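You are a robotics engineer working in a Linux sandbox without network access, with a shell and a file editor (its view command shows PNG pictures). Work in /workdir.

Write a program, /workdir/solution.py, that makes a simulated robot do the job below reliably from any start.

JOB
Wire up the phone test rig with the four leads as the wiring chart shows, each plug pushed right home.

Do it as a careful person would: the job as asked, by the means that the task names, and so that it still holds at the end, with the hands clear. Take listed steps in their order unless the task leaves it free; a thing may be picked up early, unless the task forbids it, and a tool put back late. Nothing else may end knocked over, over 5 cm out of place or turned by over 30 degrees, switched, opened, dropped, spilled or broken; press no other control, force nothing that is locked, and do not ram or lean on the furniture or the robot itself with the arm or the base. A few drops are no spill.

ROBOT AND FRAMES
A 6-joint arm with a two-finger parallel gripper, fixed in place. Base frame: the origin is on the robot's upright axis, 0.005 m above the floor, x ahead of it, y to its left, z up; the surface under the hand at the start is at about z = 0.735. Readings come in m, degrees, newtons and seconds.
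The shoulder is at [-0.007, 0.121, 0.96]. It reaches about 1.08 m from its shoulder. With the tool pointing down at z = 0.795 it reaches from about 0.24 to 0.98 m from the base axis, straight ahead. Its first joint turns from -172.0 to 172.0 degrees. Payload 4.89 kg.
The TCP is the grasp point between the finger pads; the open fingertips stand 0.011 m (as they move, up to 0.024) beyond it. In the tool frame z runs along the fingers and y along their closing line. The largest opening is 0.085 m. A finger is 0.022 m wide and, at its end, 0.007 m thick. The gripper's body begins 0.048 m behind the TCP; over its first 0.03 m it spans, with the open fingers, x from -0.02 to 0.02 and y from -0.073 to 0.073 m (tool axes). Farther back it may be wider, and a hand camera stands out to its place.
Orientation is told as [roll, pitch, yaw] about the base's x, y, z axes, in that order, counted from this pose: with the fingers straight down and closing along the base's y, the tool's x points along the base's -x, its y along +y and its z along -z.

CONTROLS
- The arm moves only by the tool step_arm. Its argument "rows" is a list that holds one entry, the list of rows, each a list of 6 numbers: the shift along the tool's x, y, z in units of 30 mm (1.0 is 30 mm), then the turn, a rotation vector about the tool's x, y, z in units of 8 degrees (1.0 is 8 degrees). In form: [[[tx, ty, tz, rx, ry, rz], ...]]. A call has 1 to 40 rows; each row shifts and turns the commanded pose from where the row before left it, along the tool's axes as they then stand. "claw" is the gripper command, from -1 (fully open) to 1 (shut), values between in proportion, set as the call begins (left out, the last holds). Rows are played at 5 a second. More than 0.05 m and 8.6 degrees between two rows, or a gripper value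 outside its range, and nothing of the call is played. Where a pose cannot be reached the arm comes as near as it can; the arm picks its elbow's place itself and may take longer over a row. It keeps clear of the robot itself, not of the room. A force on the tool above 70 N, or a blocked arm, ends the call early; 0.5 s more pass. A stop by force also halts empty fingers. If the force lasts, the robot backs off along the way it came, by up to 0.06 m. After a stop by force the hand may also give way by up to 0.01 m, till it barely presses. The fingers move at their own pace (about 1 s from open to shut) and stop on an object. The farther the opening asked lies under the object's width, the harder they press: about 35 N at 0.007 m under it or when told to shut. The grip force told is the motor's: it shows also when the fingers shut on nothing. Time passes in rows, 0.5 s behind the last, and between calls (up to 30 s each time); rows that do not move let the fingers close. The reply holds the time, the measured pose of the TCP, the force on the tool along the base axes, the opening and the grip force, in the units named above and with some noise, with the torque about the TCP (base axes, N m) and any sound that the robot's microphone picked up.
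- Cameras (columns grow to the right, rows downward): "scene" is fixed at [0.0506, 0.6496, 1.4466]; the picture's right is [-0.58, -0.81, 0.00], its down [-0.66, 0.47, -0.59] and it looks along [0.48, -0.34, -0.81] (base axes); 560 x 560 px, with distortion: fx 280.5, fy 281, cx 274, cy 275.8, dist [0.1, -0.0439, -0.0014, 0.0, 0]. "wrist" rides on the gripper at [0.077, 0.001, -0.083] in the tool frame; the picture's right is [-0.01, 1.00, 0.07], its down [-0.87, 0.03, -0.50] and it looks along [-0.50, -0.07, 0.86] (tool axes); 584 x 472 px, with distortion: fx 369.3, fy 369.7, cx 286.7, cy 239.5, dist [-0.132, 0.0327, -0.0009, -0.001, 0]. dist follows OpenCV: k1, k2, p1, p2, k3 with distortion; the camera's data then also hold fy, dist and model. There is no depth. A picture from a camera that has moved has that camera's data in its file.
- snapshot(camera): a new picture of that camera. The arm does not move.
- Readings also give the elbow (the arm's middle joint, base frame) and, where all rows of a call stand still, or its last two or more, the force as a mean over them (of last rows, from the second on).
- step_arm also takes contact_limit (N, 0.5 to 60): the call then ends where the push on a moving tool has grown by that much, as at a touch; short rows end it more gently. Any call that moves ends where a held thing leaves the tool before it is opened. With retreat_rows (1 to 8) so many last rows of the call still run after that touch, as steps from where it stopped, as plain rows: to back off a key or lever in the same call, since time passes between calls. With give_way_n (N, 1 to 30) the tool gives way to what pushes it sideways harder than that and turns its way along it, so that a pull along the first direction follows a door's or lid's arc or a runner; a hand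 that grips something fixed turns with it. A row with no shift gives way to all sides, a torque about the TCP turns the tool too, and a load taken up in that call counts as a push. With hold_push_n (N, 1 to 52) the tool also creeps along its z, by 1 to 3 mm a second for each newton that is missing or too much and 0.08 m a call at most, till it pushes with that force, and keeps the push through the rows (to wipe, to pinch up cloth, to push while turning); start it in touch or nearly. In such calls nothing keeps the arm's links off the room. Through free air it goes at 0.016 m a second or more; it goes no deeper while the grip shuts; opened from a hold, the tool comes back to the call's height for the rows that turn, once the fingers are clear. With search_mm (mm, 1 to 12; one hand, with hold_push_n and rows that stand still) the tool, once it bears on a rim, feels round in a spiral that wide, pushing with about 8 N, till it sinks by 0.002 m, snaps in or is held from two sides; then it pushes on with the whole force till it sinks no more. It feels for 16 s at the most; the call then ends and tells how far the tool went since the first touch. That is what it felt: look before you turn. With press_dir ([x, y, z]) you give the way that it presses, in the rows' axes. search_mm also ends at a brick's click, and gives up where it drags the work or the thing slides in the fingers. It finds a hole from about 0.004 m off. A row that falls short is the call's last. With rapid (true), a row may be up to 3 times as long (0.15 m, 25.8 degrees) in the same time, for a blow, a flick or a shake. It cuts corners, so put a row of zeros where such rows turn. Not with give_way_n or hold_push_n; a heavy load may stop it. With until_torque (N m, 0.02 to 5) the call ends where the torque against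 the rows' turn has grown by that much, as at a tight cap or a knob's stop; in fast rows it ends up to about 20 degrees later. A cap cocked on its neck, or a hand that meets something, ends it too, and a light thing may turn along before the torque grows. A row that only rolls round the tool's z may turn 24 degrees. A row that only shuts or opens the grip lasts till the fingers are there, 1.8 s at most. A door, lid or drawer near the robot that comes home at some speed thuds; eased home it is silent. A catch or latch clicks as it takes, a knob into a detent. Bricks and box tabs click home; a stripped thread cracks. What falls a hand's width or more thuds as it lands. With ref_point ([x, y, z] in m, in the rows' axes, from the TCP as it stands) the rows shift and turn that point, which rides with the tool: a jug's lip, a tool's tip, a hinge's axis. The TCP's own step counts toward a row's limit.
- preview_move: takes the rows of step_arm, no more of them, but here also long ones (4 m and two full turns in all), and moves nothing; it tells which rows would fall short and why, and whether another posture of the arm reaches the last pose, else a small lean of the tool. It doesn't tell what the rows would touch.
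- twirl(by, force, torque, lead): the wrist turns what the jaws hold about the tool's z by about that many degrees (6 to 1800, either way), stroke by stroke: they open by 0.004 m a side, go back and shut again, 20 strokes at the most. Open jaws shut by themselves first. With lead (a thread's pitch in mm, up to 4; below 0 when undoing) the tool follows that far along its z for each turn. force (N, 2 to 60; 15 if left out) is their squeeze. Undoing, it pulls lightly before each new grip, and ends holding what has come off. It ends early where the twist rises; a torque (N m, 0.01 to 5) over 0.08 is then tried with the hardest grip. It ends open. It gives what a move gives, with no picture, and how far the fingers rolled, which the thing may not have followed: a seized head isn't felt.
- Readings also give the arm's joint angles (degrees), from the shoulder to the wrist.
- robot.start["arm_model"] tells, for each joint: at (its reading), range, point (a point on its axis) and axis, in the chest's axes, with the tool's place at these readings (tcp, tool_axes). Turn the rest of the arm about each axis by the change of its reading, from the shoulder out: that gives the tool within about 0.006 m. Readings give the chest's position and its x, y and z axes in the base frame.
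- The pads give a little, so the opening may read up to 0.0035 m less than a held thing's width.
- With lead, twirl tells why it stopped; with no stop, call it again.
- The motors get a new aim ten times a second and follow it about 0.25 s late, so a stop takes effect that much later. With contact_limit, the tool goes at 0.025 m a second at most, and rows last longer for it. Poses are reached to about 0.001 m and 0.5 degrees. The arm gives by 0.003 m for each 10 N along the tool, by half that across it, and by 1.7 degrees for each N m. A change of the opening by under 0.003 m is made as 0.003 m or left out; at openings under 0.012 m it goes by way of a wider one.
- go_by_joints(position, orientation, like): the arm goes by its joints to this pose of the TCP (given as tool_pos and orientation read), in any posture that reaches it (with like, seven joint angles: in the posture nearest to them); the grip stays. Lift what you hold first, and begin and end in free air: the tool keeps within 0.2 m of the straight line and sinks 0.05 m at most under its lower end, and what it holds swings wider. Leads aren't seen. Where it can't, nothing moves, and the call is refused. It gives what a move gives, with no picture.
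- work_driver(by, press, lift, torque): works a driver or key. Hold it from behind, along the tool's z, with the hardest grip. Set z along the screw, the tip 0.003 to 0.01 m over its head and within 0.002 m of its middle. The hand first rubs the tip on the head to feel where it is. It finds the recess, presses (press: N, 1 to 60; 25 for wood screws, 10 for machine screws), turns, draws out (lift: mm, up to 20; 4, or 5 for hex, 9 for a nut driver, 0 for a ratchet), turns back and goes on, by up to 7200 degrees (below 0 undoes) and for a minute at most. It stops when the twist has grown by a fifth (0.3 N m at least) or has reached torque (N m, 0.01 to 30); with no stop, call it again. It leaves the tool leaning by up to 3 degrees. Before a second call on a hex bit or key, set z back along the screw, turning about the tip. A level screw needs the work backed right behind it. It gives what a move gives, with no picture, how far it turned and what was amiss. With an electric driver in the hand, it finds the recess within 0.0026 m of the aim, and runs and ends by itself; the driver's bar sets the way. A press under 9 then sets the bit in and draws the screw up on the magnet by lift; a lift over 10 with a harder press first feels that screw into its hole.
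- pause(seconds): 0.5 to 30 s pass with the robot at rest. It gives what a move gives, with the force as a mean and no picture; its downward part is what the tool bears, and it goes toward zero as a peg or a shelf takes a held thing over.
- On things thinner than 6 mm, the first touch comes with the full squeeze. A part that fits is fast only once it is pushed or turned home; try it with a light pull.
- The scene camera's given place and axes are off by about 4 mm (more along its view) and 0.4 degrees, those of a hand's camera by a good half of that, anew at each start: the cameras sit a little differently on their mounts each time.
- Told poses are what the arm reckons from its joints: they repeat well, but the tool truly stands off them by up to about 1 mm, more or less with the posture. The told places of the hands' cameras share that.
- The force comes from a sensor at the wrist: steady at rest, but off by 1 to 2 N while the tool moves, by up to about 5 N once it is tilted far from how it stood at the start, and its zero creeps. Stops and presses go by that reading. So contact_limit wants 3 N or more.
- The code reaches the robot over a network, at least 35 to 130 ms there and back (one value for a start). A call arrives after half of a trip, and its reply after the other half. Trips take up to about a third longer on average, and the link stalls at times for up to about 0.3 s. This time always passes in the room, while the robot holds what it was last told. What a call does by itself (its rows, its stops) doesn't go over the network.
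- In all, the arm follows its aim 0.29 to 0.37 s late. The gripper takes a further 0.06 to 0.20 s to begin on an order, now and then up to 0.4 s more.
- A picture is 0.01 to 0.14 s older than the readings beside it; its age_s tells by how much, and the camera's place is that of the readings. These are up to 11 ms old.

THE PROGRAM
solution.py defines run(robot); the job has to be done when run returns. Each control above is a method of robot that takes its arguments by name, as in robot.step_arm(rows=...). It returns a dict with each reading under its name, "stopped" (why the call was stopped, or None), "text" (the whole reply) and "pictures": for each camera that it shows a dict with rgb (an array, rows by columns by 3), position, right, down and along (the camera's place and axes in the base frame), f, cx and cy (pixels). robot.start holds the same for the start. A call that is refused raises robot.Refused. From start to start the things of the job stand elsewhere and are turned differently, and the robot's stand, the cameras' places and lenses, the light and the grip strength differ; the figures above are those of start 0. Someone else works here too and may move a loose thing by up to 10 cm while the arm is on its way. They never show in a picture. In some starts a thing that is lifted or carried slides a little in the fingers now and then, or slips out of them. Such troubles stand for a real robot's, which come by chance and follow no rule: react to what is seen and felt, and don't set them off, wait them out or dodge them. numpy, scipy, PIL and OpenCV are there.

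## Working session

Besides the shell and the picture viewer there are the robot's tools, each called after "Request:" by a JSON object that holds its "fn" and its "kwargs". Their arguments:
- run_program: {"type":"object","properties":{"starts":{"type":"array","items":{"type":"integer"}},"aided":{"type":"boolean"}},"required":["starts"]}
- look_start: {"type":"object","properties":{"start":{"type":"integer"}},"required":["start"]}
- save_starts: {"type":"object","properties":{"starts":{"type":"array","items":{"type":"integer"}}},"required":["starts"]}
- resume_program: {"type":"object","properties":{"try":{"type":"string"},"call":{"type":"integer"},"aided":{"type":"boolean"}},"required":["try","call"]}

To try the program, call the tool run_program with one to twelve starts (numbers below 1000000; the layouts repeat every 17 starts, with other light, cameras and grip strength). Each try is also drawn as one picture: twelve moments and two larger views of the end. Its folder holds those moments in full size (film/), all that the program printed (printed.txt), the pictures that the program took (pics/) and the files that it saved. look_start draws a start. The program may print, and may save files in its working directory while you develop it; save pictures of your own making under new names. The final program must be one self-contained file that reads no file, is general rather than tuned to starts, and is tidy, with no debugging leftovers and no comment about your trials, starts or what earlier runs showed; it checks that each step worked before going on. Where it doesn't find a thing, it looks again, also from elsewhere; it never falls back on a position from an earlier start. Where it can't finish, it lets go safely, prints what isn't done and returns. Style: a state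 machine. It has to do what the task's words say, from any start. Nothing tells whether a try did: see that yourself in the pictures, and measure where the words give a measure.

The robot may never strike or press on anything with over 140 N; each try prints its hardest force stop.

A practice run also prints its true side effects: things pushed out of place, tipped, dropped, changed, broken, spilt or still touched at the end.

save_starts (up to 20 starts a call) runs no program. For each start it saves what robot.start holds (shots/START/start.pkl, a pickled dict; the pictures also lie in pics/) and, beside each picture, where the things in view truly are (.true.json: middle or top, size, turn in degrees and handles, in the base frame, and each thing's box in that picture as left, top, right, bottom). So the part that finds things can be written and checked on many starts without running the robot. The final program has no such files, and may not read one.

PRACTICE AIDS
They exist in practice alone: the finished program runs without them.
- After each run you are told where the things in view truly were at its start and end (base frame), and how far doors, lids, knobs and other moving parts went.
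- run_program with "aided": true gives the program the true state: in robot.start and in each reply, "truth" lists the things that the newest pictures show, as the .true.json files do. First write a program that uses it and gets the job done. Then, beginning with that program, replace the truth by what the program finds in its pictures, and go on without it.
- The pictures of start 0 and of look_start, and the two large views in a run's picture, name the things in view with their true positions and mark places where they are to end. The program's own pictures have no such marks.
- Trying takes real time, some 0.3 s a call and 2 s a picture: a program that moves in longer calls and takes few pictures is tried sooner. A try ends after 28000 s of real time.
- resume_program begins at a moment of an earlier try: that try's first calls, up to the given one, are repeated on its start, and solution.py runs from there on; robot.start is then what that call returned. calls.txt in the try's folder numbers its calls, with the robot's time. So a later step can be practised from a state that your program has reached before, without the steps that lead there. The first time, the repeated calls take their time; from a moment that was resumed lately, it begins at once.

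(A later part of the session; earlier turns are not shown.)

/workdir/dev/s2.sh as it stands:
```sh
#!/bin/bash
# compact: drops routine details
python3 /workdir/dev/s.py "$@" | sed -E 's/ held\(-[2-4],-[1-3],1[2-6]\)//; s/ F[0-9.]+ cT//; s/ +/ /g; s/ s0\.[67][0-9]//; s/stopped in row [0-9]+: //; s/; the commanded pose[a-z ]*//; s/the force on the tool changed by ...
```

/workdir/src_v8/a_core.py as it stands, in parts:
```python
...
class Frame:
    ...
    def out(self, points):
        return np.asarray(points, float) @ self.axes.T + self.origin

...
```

```bash
cd /workdir && dev/s2.sh 029_start409 029_start410 029_start413 029_start419 029_start414
```

```text
029_start409: 43 or-s(7,-56,4)h75 held(-4,-0,14) F1.2 cF F1.0 cF held(-3,-1,15) F0.2 cF held(-4,-1,14) F0.6[-0.3 2.5] cF held(-3,-1,14) F-0.0[1.9 0.5] cF held(-3,-1,14) F0.1[-2.3 0.7] cF held(-4,-0,14) F0.7[ 0.5 -3.7] cF held(-3,-1,14) F-0.0[-0.2 3.9] cF held(-3,-1,14) PUT_DOWN | 224 or-s(200,-87,4)h90 T7.1 | 274 or-w(71,-120,5)h151 T9.5 | 335 wh-w(536,77,5)h127 T8.9 | 390 wh-s(535,-88,5)h8 g2.5 P0.083 0 | 407 wh-s(388,-93,4)h39 T6.8 | 458 bl-b(-137,169,6)h89 g2.3 T10.4 | 512 bl-b(-93,-127,6)h160 T10.3 | 564 gr-j(545,-2,5)h72 P0.038 0 | 583 gr-j(585,-20,5)h57 H T14.6 | 653 gr-j(267,-144,5)h145 g2.2 P0.073 0 | 670 gr-j(281,-113,5)h134 T17.1 | seats -0.5 -0.3 -0.1 0.0 0.1 -0.1 -0.6 -0.6

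029_start410: 43 or-w(24,174,5)h115 l-10 P0.000 0 | 68 or-w(-33,209,5)h167 H T9.3 [127:CHOOSE>SURVEY] UNPLUG held(-3,-3,16) T7.7 | 180 or-s(301,-164,4)h64 T6.9 | 237 bl-b(-135,142,6)h86 T9.8 | 287 bl-b(-81,-130,6)h149 T9.2 | 339 wh-w(567,47,5)h127 g2.0 P0.033 0 | 358 wh-w(506,-24,5)h160 T9.5 | 408 wh-s(495,-29,6)h43 g2.3 P0.078 0 | 425 wh-s(512,-66,4)h17 T6.4 | 466 gr-j(536,80,4)h60 H T14.0 | 525 gr-j(286,-117,5)h140 held(-4,-4,27) T17.4 CHECK_SEAT F8.8 CHECK_SEAT CHECK_SEAT CHECK_SEAT F11.0 CHECK_SEAT | seats 0.3 0.9 0.7 1.8 1.8 0.0 1.0 1.0 1.2 1.2 -0.3 -0.3 0.8 0.2 -0.0 0.3 0.2 -0.3 0.6

029_start413: 41 or-s(2,202,4)h128 l11 H T6.9 | 95 or-w(73,-42,5)h174 l10 P0.043 0 | 112 or-w(29,-120,5)h-152 T9.6 | 170 wh-w(526,-64,5)h101 T8.7 | 220 wh-s(435,-108,4)h24 T6.5 | 264 bl-b(-132,132,6)h103 T10.1 | 305 bl-b(-100,-121,6)h156 T10.3 | 348 gr-j(473,151,5)h26 P0.000 0 | 367 gr-j(214,184,5)h169 H held(-4,-2,18) T15.3 | 429 gr-j(482,-166,5)h-38 T13.7 | seats -0.4 -0.1 0.0 0.0 0.3 0.6 -0.1 -0.3

029_start419: 41 or-s(91,-75,4)h72 T6.5 | 89 or-w(37,-98,5)h147 T9.6 | 146 bl-b(-155,161,6)h111 T9.0 | 203 bl-b(-107,-128,6)h159 T10.0 | 261 wh-s(589,96,4)h9 P0.000 0 | 282 wh-w(484,-45,5)h75 g2.3 P0.078 0 | 301 wh-s(260,-82,4)h-171 H T5.2 | 354 wh-w(228,-123,7)h146 P0.038 0 | 371 wh-w(174,-144,6)h168 g1.6 P0.053 0 UNPLUG held(-3,-4,15) T5.8 | 449 wh-w(27,-138,13)h-172 p-16 r-45 P0.038 0 | 466 wh-w(117,-120,6)h166 held(-5,-5,26 a0.62) T9.6 | 517 gr-j(292,-85,5)h48 H T14.2 | 579 gr-j(495,-150,5)h23 T14.6 CHECK_SEAT F8.4 CHECK_SEAT | seats 0.7 -0.0 1.6 1.7 1.2 0.1 1.4 0.5 0.5 0.4 0.7 -0.3 -0.3

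029_start414: 43 or-s(-90,11,4)h90 l26 held(-3,1,26) T7.2 | 82 or-w(11,-141,5)h162 T9.4 | 130 bl-b(-167,-44,5)h101 T10.7 | 173 bl-b(-124,-133,5)h161 T10.4 | 217 wh-s(519,58,4)h91 l20 g1.9 P0.043 0 | 236 wh-s(574,59,5)h85 g1.7 P0.058 0 | 255 wh-s(592,159,5)h70 H held(-3,-2,20) T7.7 | 299 wh-w(208,-75,5)h122 P0.033 0 | 316 wh-w(105,-93,4)h149 T9.2 | 358 gr-j(502,138,5)h105 T14.8 | 402 gr-j(511,-108,5)h31 T14.7 | seats -0.4 -0.1 0.1 0.7 -0.1 0.4 -0.7 -0.6
```

```bash
cd /workdir && grep -E "push slim|caught|held|mount|gap " runs/029_start409/out.txt | head -34 | sed -E 's/array\(//g; s/\)//g; s/ +/ /g' | cut -c1-200; python3 - <<'E'
import re,glob
import numpy as np
R=[]
for f in sorted(glob.glob('/workdir/runs/02[3-9]*/out.txt')):
    L=open(f).read().split('\n')
    for i,l in enumerate(L):
        if l.startswith('   caught'):
            m=re.match(r'   push (\w+) \w+ off \[(.*?)\] d ([-\d.]+)',L[i-1]); F=[[float(x) for x in a.split(',')] for a in re.findall(r'array\(\[(.*?)\]',l)]
            R.append((m[1],float(m[3]),round(F[0][0]-F[1][0],1),f[15:-8].replace('_start','/'),L[i+1].split()[2][0] if 'push' in L[i+1] else '-'))
for k in('slim','wide','barrel','jack'):
    r=sorted([x[1:] for x in R if x[0]==k and (x[1]<2.2 or x[2]<6.5)],key=lambda x:x[1]); print(k,sum(x[0]==k for x in R),*['%s,%s,%s%s'%x for x in r])
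E
```

```text
 mount [ 1.225 4.259 -2.596] sock z [39.941 39.982 40.008 40.084 39.899 39.944 40.067 40.078 39.963]
 gap 0.014 grip 51.4 carry [-3.2 0. -0.3]
 held [-3.6 -0. -0.5] lean 14.4 ag 0.93 
 push slim False off [-0.2 -0.5] d 1.2 | -3.6:1 -3.6:1 -3.6:1 -0.7:1 0.2:5 0.4:7 1.0:10 1.3:13 1.6:18 1.2:5
 caught False [[ 1.8, -3. , -2.8], [-3.1, -4.2, -1.9], [-0.3, -3.5, -2.4]]
 held [-3.4 -0. -0.7] lean 14.6 ag 0.95 
 push slim False off [ 0.1 -0.4] d 1.0 | -3.0:0 -3.0:0 -3.0:0 -0.7:3 -0.2:6 0.5:8 1.2:11 1.3:15 1.4:18 1.0:4
 caught False [[ 1.7, -2.4, -2.3], [-3. , -3.7, -1.8], [-0.5, -3.2, -2.3]]
 held [-3.4 -0. -0.7] lean 14.6 ag 0.95 
 push slim False off [ 0.1 -0.7] d 0.2 | -3.0:1 -3.0:1 -3.0:1 0.3:1 0.2:3 0.3:8 0.2:12 0.3:15 0.2:21 0.2:5
 caught False [[ 1. , -2.2, 2.6], [-0.8, -0.2, 0.2], [-0.7, -3.4, 3.2]]
 held [-3.6 -0. -0.6] lean 13.5 ag 0.94 
 push slim False off [-0.3 2.5] d 0.6 | -3.2:0 -3.2:0 -3.2:0 -0.1:0 0.5:3 0.6:7 0.6:12 0.5:16 0.6:19 0.6:3
 caught False [[-0.7, -0.2, -0.5], [-0.9, -0.3, 0.2], [-0.4, -0.3, -0.5]]
 held [-2.9 -0. -1.2] lean 14.1 ag 0.94 
 push slim False off [1.9 0.5] d -0.0 | -2.9:0 -2.9:0 -2.9:0 0.0:1 0.0:4 -0.0:11 0.1:13 -0.0:17 0.0:22 -0.0:3
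 caught False [[ 0.8, -2. , -3.6], [-0.4, 0.3, -0.4], [-0.7, -0.2, -0.6]]
 held [-3.1 -0. -1. ] lean 14.0 ag 0.94 
 push slim False off [-2.3 0.7] d 0.1 | -3.1:0 -3.1:0 -3.1:0 0.1:2 0.1:4 0.1:11 0.2:14 0.2:19 0.1:4
 caught False [[-0.8, -0.2, -0.3], [-1.7, -2.3, -2.3], [ 1.1, -2.9, -2.3]]
 held [-3.7 -0. -0.5] lean 13.5 ag 0.94 
 push slim False off [ 0.5 -3.7] d 0.7 | -2.9:0 -2.9:0 -2.9:0 0.3:1 0.7:4 0.8:7 0.7:14 0.9:17 0.9:22 0.7:4
 caught False [[-0.8, -1.1, 0.2], [-0.8, -1.7, 0. ], [-0. , -3.2, 0.3]]
 held [-2.9 -0. -1.1] lean 14.0 ag 0.94 
 push slim False off [-0.2 3.9] d -0.0 | -2.8:1 -2.8:1 -2.8:1 0.0:1 -0.1:4 -0.1:10 -0.0:13 -0.1:18 -0.0:3
 caught False [[-0.6, -0.5, -0.4], [-0.5, -0.2, 0.1], [-0.3, -1.2, -0.3]]
 held [-3. -0. -1.1] lean 14.1 ag 0.95 
 gap 0.014 grip 51.5 carry [-3.4 0. -0.7]
 held [-3.5 -0. -0.8] lean 14.1 ag 0.94 
 push slim False off [ 0.2 -0.5] d 1.4 | -2.7:0 -2.7:0 -2.7:0 -0.6:2 -0.1:6 0.6:9 1.1:13 1.4:16 1.5:20 1.4:5
 caught True [[ 2. , -3.1, -0.4], [-3.1, -4.7, -0.3], [ 1.4, -6.5, -0.2]]
 push slim True off [-0.1 -0.5] d 7.1 | 0.4:7 0.4:7 0.4:7 1.3:13 1.4:16 1.7:19 1.8:22 2.9:25 3.0:29 3.0:32 7.1:25* 7.1:4
 gap 0.018 grip 52.2 carry [-3. -0. -2.5]
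 held [-3.2 0. -2.6] lean 14.0 ag 0.93 
slim 69 0.1,-0.1,24/205- -0.0,-0.1,29/409- 0.7,0.0,29/409- 0.6,0.2,29/409- -0.1,0.3,24/205- 0.8,0.5,24/205- -0.4,0.7,23/30- 0.1,0.9,29/409- -0.0,1.2,29/409- 0.2,1.8,29/409- 0.6,3.4,24/202- 1.0,4.7,29/409- 1.2,4.9,29/409- 1.4,5.1,29/409T 1.5,6.1,23/24T 1.5,6.9,27/346T 1.8,7.8,29/419T 1.7,8.2,28/359T 1.0,9.1,24/25T 0.9,9.1,27/343T 1.9,9.2,23/25T 1.8,9.2,24/206T 1.4,9.2,26/206T 1.6,9.2,28/366T 1.8,9.2,29/411T 1.9,9.4,24/206T 1.3,9.7,29/419T 1.2,9.9,25/25T 2.1,10.2,23/27T 1.6,10.2,24/25T 1.3,10.3,24/25T 1.9,10.5,23/24T 0.9,10.8,26/206T
wide 80 -1.6,-0.6,23/22- -1.1,-0.2,23/31- -1.5,0.3,28/357- -0.7,0.6,23/26- 0.4,0.6,24/205- -0.0,0.7,23/22- -0.7,0.7,23/33- -0.4,0.9,23/30- -0.3,1.0,24/205- 0.0,1.2,24/205- -0.5,1.2,27/348- -0.2,1.3,23/22- 1.3,3.9,23/24- 0.6,5.1,24/205T 0.6,5.4,23/24F 1.5,5.6,28/357T 0.6,5.7,23/24F 2.5,6.3,27/346T 1.2,6.9,23/31F 2.0,11.1,23/32T
barrel 63
jack 82 0.2,-0.2,23/22- 0.2,-0.1,23/22- -0.6,0.1,23/29- 1.4,0.2,23/25- -0.0,1.0,23/22- 9.4,5.9,29/411T 9.5,6.1,27/351T 8.1,6.2,24/25T
```

```bash
cd /workdir && ls && cat build.sh && grep -n "is_caught" -A28 src/g_hold.py | head -120
```

```text
__pycache__
build.sh
data
dev
pics
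runs
shots
solution.py
src
src_v5
src_v6
src_v7
src_v8
start0
v
#!/bin/bash
# build.sh            -> final program;   build.sh dev/x.py ... -> program with dev harness appended
cd /workdir; if [ $# -eq 0 ]; then cat src/*.py > solution.py; else cat src/*.py dev/rec.py "$@" > solution.py; fi
python3 -m py_compile solution.py && wc -l solution.py
104:    def is_caught(self):
105-        """Whether the pin is in a hole: it then resists being moved to either side."""
106-        middle, forces = self.arm.pose, []
107-        for side in (-1, 1, 0):
108-            self.arm.move(middle.shifted([side * 0.002, -0.0008 - 0.0005 * abs(side), 0]), step=0.002, rest=3)
109-            forces.append(self.arm.force[0])
110-        return forces[0] - forces[1] > 5.0
111-
112-    def insert(self, place):
113-        """Pushes the plug in, trying right around the place if it lands on the rim; False if it never enters."""
114-        arm = self.arm
115-        for probe in PROBES:
116-            before = self.pose_at(place, -0.018).at_height(arm.pose.tip[2])
117-            drawn_back = before.shifted([arm.pose.tip[0] - place[0], 0, 0])
118-            arm.travel(drawn_back, before, self.pose_at(place, -0.012), step=0.01)
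119-            for gap in (0.005, 0.003):
120-                arm.travel(self.pose_at(place + probe, -gap), step=0.004, rest=1)
121-            self.push(FIRM_PUSH)
122-            if self.snapped:
123-                return True
124:            if self.is_caught():
125-                self.push(HARD_PUSH)
126-                return True
127-            depth = self.depth(place)
128-            arm.move(arm.pose.shifted([0, -max(depth, 0) - 0.012, 0]), step=0.004)
129-            if not self.is_firm:
130-                break
131-            if abs(depth) < 0.007:
132-                self.hand = self.hand.shifted([depth, 0, 0])
133-            backdrop = self.backdrop_pose(place)
134-            arm.travel(*(arm.pose.shifted((backdrop.tip - arm.pose.tip) * axes) for axes in (UP, [1, 0, 1])),
135-                       backdrop, step=0.015)
136-            self.look(HELD_SPREAD * [0.2, 1, 2, 1, 1, 1])
137-        return False
138-
139-
```

```bash
cd /workdir; wc -l src/*.py
```

```text
   402 src/a_core.py
   125 src/b_rig.py
   105 src/c_sockets.py
   114 src/d_chart.py
   336 src/e_leads.py
   244 src/f_room.py
   139 src/g_hold.py
   605 src/h_job.py
  2070 total
```

```bash
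cd /workdir && sed -i 's/return forces\[0\] - forces\[1\] > 5.0/return forces[0] - forces[1] > 3.0/' src/g_hold.py && ./build.sh && python3 dev/lint.py; cat src/a_core.py
```

```text
2070 solution.py
1228     """Whether the sights agree that one of these leads runs through the air above each of the points."""
1279         doubling = max(breadth - min(np.percentile(breadths, 20), 6) - 1, 0)      # where two strands run together
"""Wires up the phone test rig: four leads, eight plugs, each pushed home.

Lengths are in metres and angles in degrees. The rig frame has its origin on the
table under the supply's socket, u along the row of boxes, v into them and w up.
"""
import functools
import itertools
from collections import Counter, namedtuple

import cv2
import numpy as np
from scipy import ndimage, optimize
from scipy.spatial import ConvexHull
from scipy.spatial.transform import Rotation

UP = np.array([0.0, 0.0, 1.0])
FINGERS_DOWN = np.diag([-1.0, 1.0, -1.0])
ROUGH_TABLE_Z = 0.735
FULL_OPENING = 0.085
FINGER_REACH = 0.0243      # nearly shut fingertips beyond the TCP
FINGER_HALF_WIDTH = 0.011
ELBOW_LIMIT = ((20, 40), (-33, -13))      # first joint, and the least second joint that clears the robot's mast
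FELL_SHORT = "out of reach, approached as far as the arm can"


# ---------------------------------------------------------------- geometry

def unit(heading):
    return np.array([np.cos(np.radians(heading)), np.sin(np.radians(heading)), 0.0])


def heading_of(vector):
    return float(np.degrees(np.arctan2(vector[1], vector[0])))


def wrap(angle):
    return (angle + 180.0) % 360.0 - 180.0


def turn(heading, pitch=0.0, roll=0.0):
    """Axes whose x points along the heading, raised by the pitch, and rolled about it."""
    ch, cp, cr = np.cos(np.radians([heading, pitch, roll]))
    sh, sp, sr = np.sin(np.radians([heading, pitch, roll]))
    return np.array([[ch * cp, -sh * cr - ch * sp * sr, sh * sr - ch * sp * cr],
                     [sh * cp, ch * cr - sh * sp * sr, -ch * sr - sh * sp * cr],
                     [sp, cp * sr, cp * cr]])


def box_corners(low, high):
    return np.array([[x, y, z] for x in (low[0], high[0])
                     for y in (low[1], high[1]) for z in (low[2], high[2])], float)


def nearest_to_rays(origins, directions):
    """The point nearest to all the rays, and its distance from each."""
    directions = directions / np.linalg.norm(directions, axis=1, keepdims=True)
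    across = np.eye(3) - directions[:, :, None] * directions[:, None, :]
    point = np.linalg.lstsq(across.sum(0), np.einsum("nij,nj->i", across, origins), rcond=None)[0]
    return point, np.linalg.norm(np.einsum("nij,nj->ni", across, point - origins), axis=1)


class Frame:
    """A place with three axes (the columns of `axes`), given in some outer frame."""

    def __init__(self, origin, axes):
        self.origin = np.array(origin, float)
        self.axes = np.array(axes, float)

    def out(self, points):
        return np.asarray(points, float) @ self.axes.T + self.origin

    def into(self, points):
        return (np.asarray(points, float) - self.origin) @ self.axes

    def inverse(self):
        return Frame(-self.origin @ self.axes, self.axes.T)

    def __matmul__(self, inner):
        return Frame(self.out(inner.origin), self.axes @ inner.axes)

    @property
    def heading(self):
        return heading_of(self.axes[:, 0])

    @property
    def pitch(self):
        return float(np.degrees(np.arcsin(np.clip(self.axes[2, 0], -1, 1))))

    @property
    def roll(self):
        return float(np.degrees(np.arctan2(self.axes[2, 1], self.axes[2, 2])))


class Pose(namedtuple("Pose", "tip heading lean roll", defaults=(0.0, 0.0))):
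    """A pose of the hand: the point between the fingertips, the way its camera faces,
    and how far the fingers lean that way from straight down."""

    def tool(self):
        axes = turn(self.heading, self.lean, self.roll) @ FINGERS_DOWN
        return Frame(np.asarray(self.tip) - FINGER_REACH * axes[:, 2], axes)

    @staticmethod
    def of(tool):
        upright = Frame(tool.origin, tool.axes @ FINGERS_DOWN)
        return Pose(tool.out([0, 0, FINGER_REACH]), upright.heading, upright.pitch, upright.roll)

    def shifted(self, by):
        return self._replace(tip=np.asarray(self.tip) + by)

    def at_height(self, height):
        return self._replace(tip=np.array([self.tip[0], self.tip[1], height]))


# ---------------------------------------------------------------- pictures

class View:
    """A picture with its lens and its camera's frame (x right, y down, z along)."""

    def __init__(self, picture):
        self.rgb = np.asarray(picture["rgb"])
        left, _, right = np.linalg.svd(np.array([picture[k] for k in ("right", "down", "along")], float).T)
        self.told = self.frame = Frame(picture["position"], left @ right)
        self.lens = np.array([[picture["f"], 0, picture["cx"]],
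                              [0, picture.get("fy", picture["f"]), picture["cy"]], [0, 0, 1.0]])
        self.distortion = np.array(picture.get("dist", np.zeros(5)), float)
        self.clear = np.ones(self.rgb.shape[:2], np.uint8)      # 0 where the gripper is in the way
        self.tool = self.opening = None

    def project(self, points):
        local = self.frame.into(points)
        depth = np.maximum(local[..., 2], 1e-3)
        x, y = local[..., 0] / depth, local[..., 1] / depth
        k1, k2, p1, p2, k3 = self.distortion
        r2 = np.minimum(x * x + y * y, 2.0)
        gain = 1 + r2 * (k1 + r2 * (k2 + r2 * k3))
        a, b = np.clip(x, -2, 2), np.clip(y, -2, 2)
        bent = np.stack([x * gain + 2 * p1 * a * b + p2 * (r2 + 2 * a * a),
                         y * gain + 2 * p2 * a * b + p1 * (r2 + 2 * b * b)], -1)
        return np.clip(bent * self.lens[[0, 1], [0, 1]] + self.lens[:2, 2], -9000, 9000)

    def rays(self, pixels):
        pixels = np.asarray(pixels, float)
        flat = cv2.undistortPointsIter(pixels.reshape(-1, 1, 2), self.lens, self.distortion,
                                       None, None, (3, 20, 1e-8)).reshape(-1, 2)
        return (np.c_[flat, np.ones(len(flat))] @ self.frame.axes.T).reshape(pixels.shape[:-1] + (3,))

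    def at_height(self, pixels, height):
        rays = self.rays(pixels)
        return self.frame.origin + rays * ((height - self.frame.origin[2]) / rays[..., 2:])

    def silhouette(self, solids, margin=0):
        """A mask of the picture where the convex solids (sets of points) show."""
        mask = np.zeros(self.rgb.shape[:2], np.uint8)
        for solid in solids:
            if self.frame.into(solid)[:, 2].max() > 0.01:
                cv2.fillConvexPoly(mask, cv2.convexHull(np.rint(self.project(solid)).astype(np.int32)), 1)
        return grow(mask, margin)


def disc(radius):
    return cv2.getStructuringElement(cv2.MORPH_ELLIPSE, (2 * radius + 1, 2 * radius + 1))


def grow(mask, radius):
    return cv2.dilate(mask.astype(np.uint8), disc(radius)) > 0


def blur(image, sigma):
    return cv2.GaussianBlur(image.astype(np.float32), (0, 0), sigma)


def sample(image, pixels, outside=0.0):
    """The image's values at pixels (any shape, then column and row), interpolated."""
    pixels = np.asarray(pixels, np.float32)
    count = pixels.size // 2
    padded = np.zeros(((count // 1024 + 1) * 1024, 2), np.float32)
    padded[:count] = pixels.reshape(-1, 2)
    values = cv2.remap(np.asarray(image, np.float32), padded.reshape(-1, 1024, 2), None,
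                       cv2.INTER_LINEAR, borderValue=(outside,) * 3)
    return values.reshape((-1,) + image.shape[2:])[:count].reshape(pixels.shape[:-1] + image.shape[2:])


def tones(rgb):
    """Log brightness, red against green and yellow against blue: light only shifts them."""
    mix = np.array([[1 / 3, 1.0, 0.5], [1 / 3, -1.0, 0.5], [1 / 3, 0.0, -1.0]], np.float32)
    return np.log(np.asarray(rgb, np.float32) + 12.0) @ mix


# ---------------------------------------------------------------- the robot

def gripper_solids(opening):
    """Convex pieces of the fingers, their links and the palm, in the tool frame."""
    def link(half_width, *corners):
        return np.array([[x, y, z] for x in (-half_width, half_width) for y, z in corners])

    pad = opening / 2
    swing = np.arcsin((pad - 0.0057) / 0.0575)
    knuckle = -0.0775 + 0.0575 * np.cos(swing)
    end = knuckle + 0.0445
    crank_y = 0.0306 + 0.0318 * np.cos(0.57 - swing)
    crank_z = -0.0835 + 0.0318 * np.sin(0.57 - swing)
    side = [link(0.011, (pad, end), (pad + 0.0075, end), (pad, end - 0.038), (pad + 0.0075, end - 0.038)),
            link(0.008, (pad, end - 0.004), (pad + 0.012, end - 0.004), (pad, knuckle), (pad + 0.017, knuckle)),
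            link(0.0135, (pad + 0.001, knuckle + 0.008), (pad + 0.016, knuckle + 0.008),
                 (pad + 0.032, knuckle - 0.002), (pad + 0.03, knuckle - 0.013), (pad + 0.001, knuckle - 0.006)),
            link(0.0135, (pad + 0.018, knuckle - 0.009), (pad + 0.032, knuckle - 0.002),
                 (crank_y + 0.008, crank_z + 0.003), (crank_y + 0.004, crank_z - 0.008), (crank_y - 0.009, crank_z)),
            link(0.0195, (pad + 0.001, knuckle + 0.005), (pad + 0.014, knuckle + 0.005),
                 (0.006, -0.078), (0.021, -0.082)),
            link(0.011, (crank_y, crank_z + 0.007), (crank_y, crank_z - 0.008), (0.025, -0.072), (0.03, -0.093))]
    palm = np.vstack([link(0.02, (-0.02, -0.062), (0.02, -0.062)), link(0.031, (-0.04, -0.075), (0.04, -0.075)),
                      link(0.038, (-0.043, -0.12), (0.043, -0.12))])
    return side + [piece * [1, -1, 1] for piece in side] + [palm]


class Stopped(Exception):
    """A move through free air ended early."""


class Arm:
    """Moves the hand and takes its pictures. Poses are given in the frame `world`."""

    def __init__(self, robot):
        self.robot = robot
        self.reply = robot.start
        self.sounds = ""
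        self.caution = 0.0         # more room towards the robot's own body, after moves that fell short
        self.world = Frame(np.zeros(3), np.eye(3))
        self.aim = self.measured()
        self.mount_error = Frame(np.zeros(3), np.eye(3))
        self.mount = self.aim.inverse() @ View(robot.start["pictures"]["wrist"]).frame
        model = robot.start["arm_model"]
        joints = np.array(model["point"]) + robot.start["chest position"]
        across, outward = np.array(model["axis"][1]), -np.array(model["axis"][5])
        in_plane = joints - np.outer((joints - joints[0]) @ across, across)
        wrist = joints[5] + outward * ((joints[6] - joints[5]) @ outward)
        self.shoulder = in_plane[1]
        self.side_offset = (wrist - joints[0]) @ across
        self.upper_arm = np.linalg.norm(in_plane[3] - in_plane[1])
        self.forearm = np.linalg.norm(in_plane[4] - in_plane[3])
        self.wrist_link = np.linalg.norm(wrist - joints[5])
        self.hand_length = np.linalg.norm(np.array(model["tcp"]) + robot.start["chest position"] - wrist)

    def measured(self):
        axes = Rotation.from_euler("xyz", self.reply["orientation"], degrees=True).as_matrix()
        return Frame(self.reply["tool_pos"], axes @ FINGERS_DOWN)

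    @property
    def tool(self):
        return self.world.inverse() @ self.measured()

    @property
    def pose(self):
        return Pose.of(self.world.inverse() @ self.aim)

    @property
    def force(self):
        return np.array(self.reply.get("mean force", self.reply["force"])) @ self.world.axes

    @property
    def torque(self):
        return np.array(self.reply["wrist_torque"]) @ self.world.axes

    @property
    def gap(self):
        return self.reply["gripper_width"]

    def heard(self, sound):
        """Whether this sound was made since it was last asked for."""
        made, self.sounds = sound in self.sounds, self.sounds.replace(sound, "")
        return made

    def outward(self, point):
        """The heading from the shoulder to a point."""
        return heading_of(np.asarray(point) - self.world.into(self.shoulder))

    def posture(self, pose):
        """The arm's spare reach at a pose, the last joint's angle and points on the wrist's links."""
        tool = pose.tool()
        along = tool.axes[:, 2]
        shoulder = self.world.into(self.shoulder)
        wrist = tool.origin - self.hand_length * along
        radius = max(np.linalg.norm((wrist - shoulder)[:2]), self.side_offset)
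        across = unit(heading_of(wrist - shoulder) - np.degrees(np.arcsin(self.side_offset / radius)) + 90)
        outward = np.cross(along, across)
        outward /= np.linalg.norm(outward)
        bend = wrist - self.wrist_link * outward
        forearm_end = bend - self.side_offset * across
        span = np.linalg.norm(forearm_end - shoulder)
        twist = np.degrees(np.arctan2(tool.axes[:, 1] @ outward, -tool.axes[:, 0] @ outward))
        fold = np.clip((self.upper_arm ** 2 + span ** 2 - self.forearm ** 2) / (2 * self.upper_arm * span), -1, 1)
        shoulder_angle = np.degrees(np.arccos((forearm_end - shoulder)[2] / span) - np.arccos(fold))
        elbow_room = shoulder_angle - np.interp(wrap(heading_of(across) - 90 + self.world.heading), *ELBOW_LIMIT)
        inner_room = min(span - 0.17, radius - 0.25, 0.007 * elbow_room) - self.caution
        spare = min(self.upper_arm + self.forearm - 0.006 - span, inner_room)
        links = np.array([wrist + 0.11 * along, wrist + 0.055 * along, wrist, (wrist + bend) / 2, bend,
                          (bend + forearm_end) / 2, forearm_end])
        return spare, twist, links

    def reaches(self, pose):
        spare, twist, _ = self.posture(pose)
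        return spare > 0 and abs(twist) < 168

    def within_reach(self, pose):
        """The pose, drawn level towards the middle of the arm's range as far as it needs."""
        for _ in range(60):
            if self.posture(pose)[0] > 0:
                break
            step = 0.005 * unit(self.outward(pose.tip))
            pose = max(pose.shifted(step), pose.shifted(-step), key=lambda nearby: self.posture(nearby)[0])
        return pose

    def between(self, start, goal, step, swing=7.5):
        """Poses from one pose to the next, turning the way round that the last joint allows."""
        first = self.outward(start.tip) - 11
        last = first + wrap(self.outward(goal.tip) - 11 - first)
        begin = np.array([*start.tip, first + wrap(start.heading - first), start.lean, start.roll])
        change = np.array([*goal.tip, last + wrap(goal.heading - last), goal.lean, goal.roll]) - begin
        count = int(np.ceil(max(np.linalg.norm(change[:3]) / step - 1e-6,
                                np.hypot(abs(change[3]) + abs(change[5]), change[4]) / swing, 1)))
        states = begin + change * np.arange(1, count + 1)[:, None] / count
        return [Pose(state[:3], *state[3:]) for state in states]

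    def way(self, *goals, step=0.035):
        """Poses along a way through the goals, bent where it would leave the arm's range."""
        poses = [self.pose]
        for goal in goals:
            poses += self.between(poses[-1], self.within_reach(goal), step)
        return [self.within_reach(pose) for pose in poses[1:]]

    def travel(self, *goals, step=0.035, **options):
        """Goes through free air; if something ends the move early, goes back and raises Stopped."""
        start, way = self.pose, self.way(*goals, step=step)
        if not self.move(*way, **options):
            reason, here = self.reply["stopped"] or FELL_SHORT, self.pose
            self.caution = min(self.caution + 0.02 * (reason == FELL_SHORT), 0.06)
            reached = np.argmin([np.linalg.norm(pose.tip - here.tip) for pose in way])
            self.move(*way[:reached][::-1], start)
            raise Stopped(reason)
        self.trim_aim()

    def move(self, *goals, step=0.04, rest=0, opening=None, **options):
        """Goes straight through the poses; returns False if the move was stopped on the way."""
        if opening is not None:
            options["claw"] = float(1 - 2 * opening / FULL_OPENING)
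        poses = [self.pose]
        for goal in goals:
            poses += self.between(poses[-1], goal, step)
        aims = [self.world @ pose.tool() for pose in poses + poses[-1:] * rest]
        for first in range(0, len(aims) - 1, 40):
            batch = aims[first:first + 41]
            steps = [before.inverse() @ after for before, after in zip(batch, batch[1:])]
            rows = [(np.r_[s.origin / 0.03, Rotation.from_matrix(s.axes).as_rotvec(degrees=True) / 8]).tolist()
                    for s in steps]
            self.reply = self.robot.step_arm(rows=[rows], **options)
            self.sounds += str(self.reply.get("heard") or "")
            self.aim = batch[-1]
            if self.reply["stopped"] or FELL_SHORT in self.reply:
                self.aim = self.measured()
                return False
        return True

    def trim_aim(self):
        """The reckoned aim drifts from the robot's: in free air, this draws it back to the readings."""
        error = self.aim.inverse() @ self.measured()
        part_turn = Rotation.from_rotvec(0.3 * Rotation.from_matrix(error.axes).as_rotvec())
        self.aim = self.aim @ Frame(0.4 * error.origin, part_turn.as_matrix())

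    def grip(self, opening):
        self.move(rest=1, opening=opening)

    def lowest_point(self):
        return self.tool.out(np.vstack(gripper_solids(self.gap)))[:, 2].min()

    def feel_down(self, depth):
        """Lowers the fingers till they touch; returns the height of what they touch, or None."""
        if self.move(self.pose.shifted(-depth * UP), step=0.0012, contact_limit=4):
            return None
        self.move(self.pose.shifted(-0.001 * UP), rest=1)
        return self.lowest_point()

    def look(self):
        return self.wrist_view(self.robot.snapshot(camera="wrist")["pictures"]["wrist"])

    def wrist_view(self, picture):
        view = self.place(View(picture))
        view.opening = self.gap
        view.clear = ~view.silhouette([view.tool.out(solid) for solid in gripper_solids(self.gap)], 9)
        return view

    def place(self, view):
        """Sets a view of the hand's camera into the frame `world`."""
        told = self.world.inverse() @ view.told
        view.tool, view.frame = told @ self.mount.inverse(), told @ self.mount_error
        return view

    def scene_view(self, picture=None):
        view = View(picture or self.robot.snapshot(camera="scene")["pictures"]["scene"])
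        view.frame = self.world.inverse() @ view.told
        return view
```

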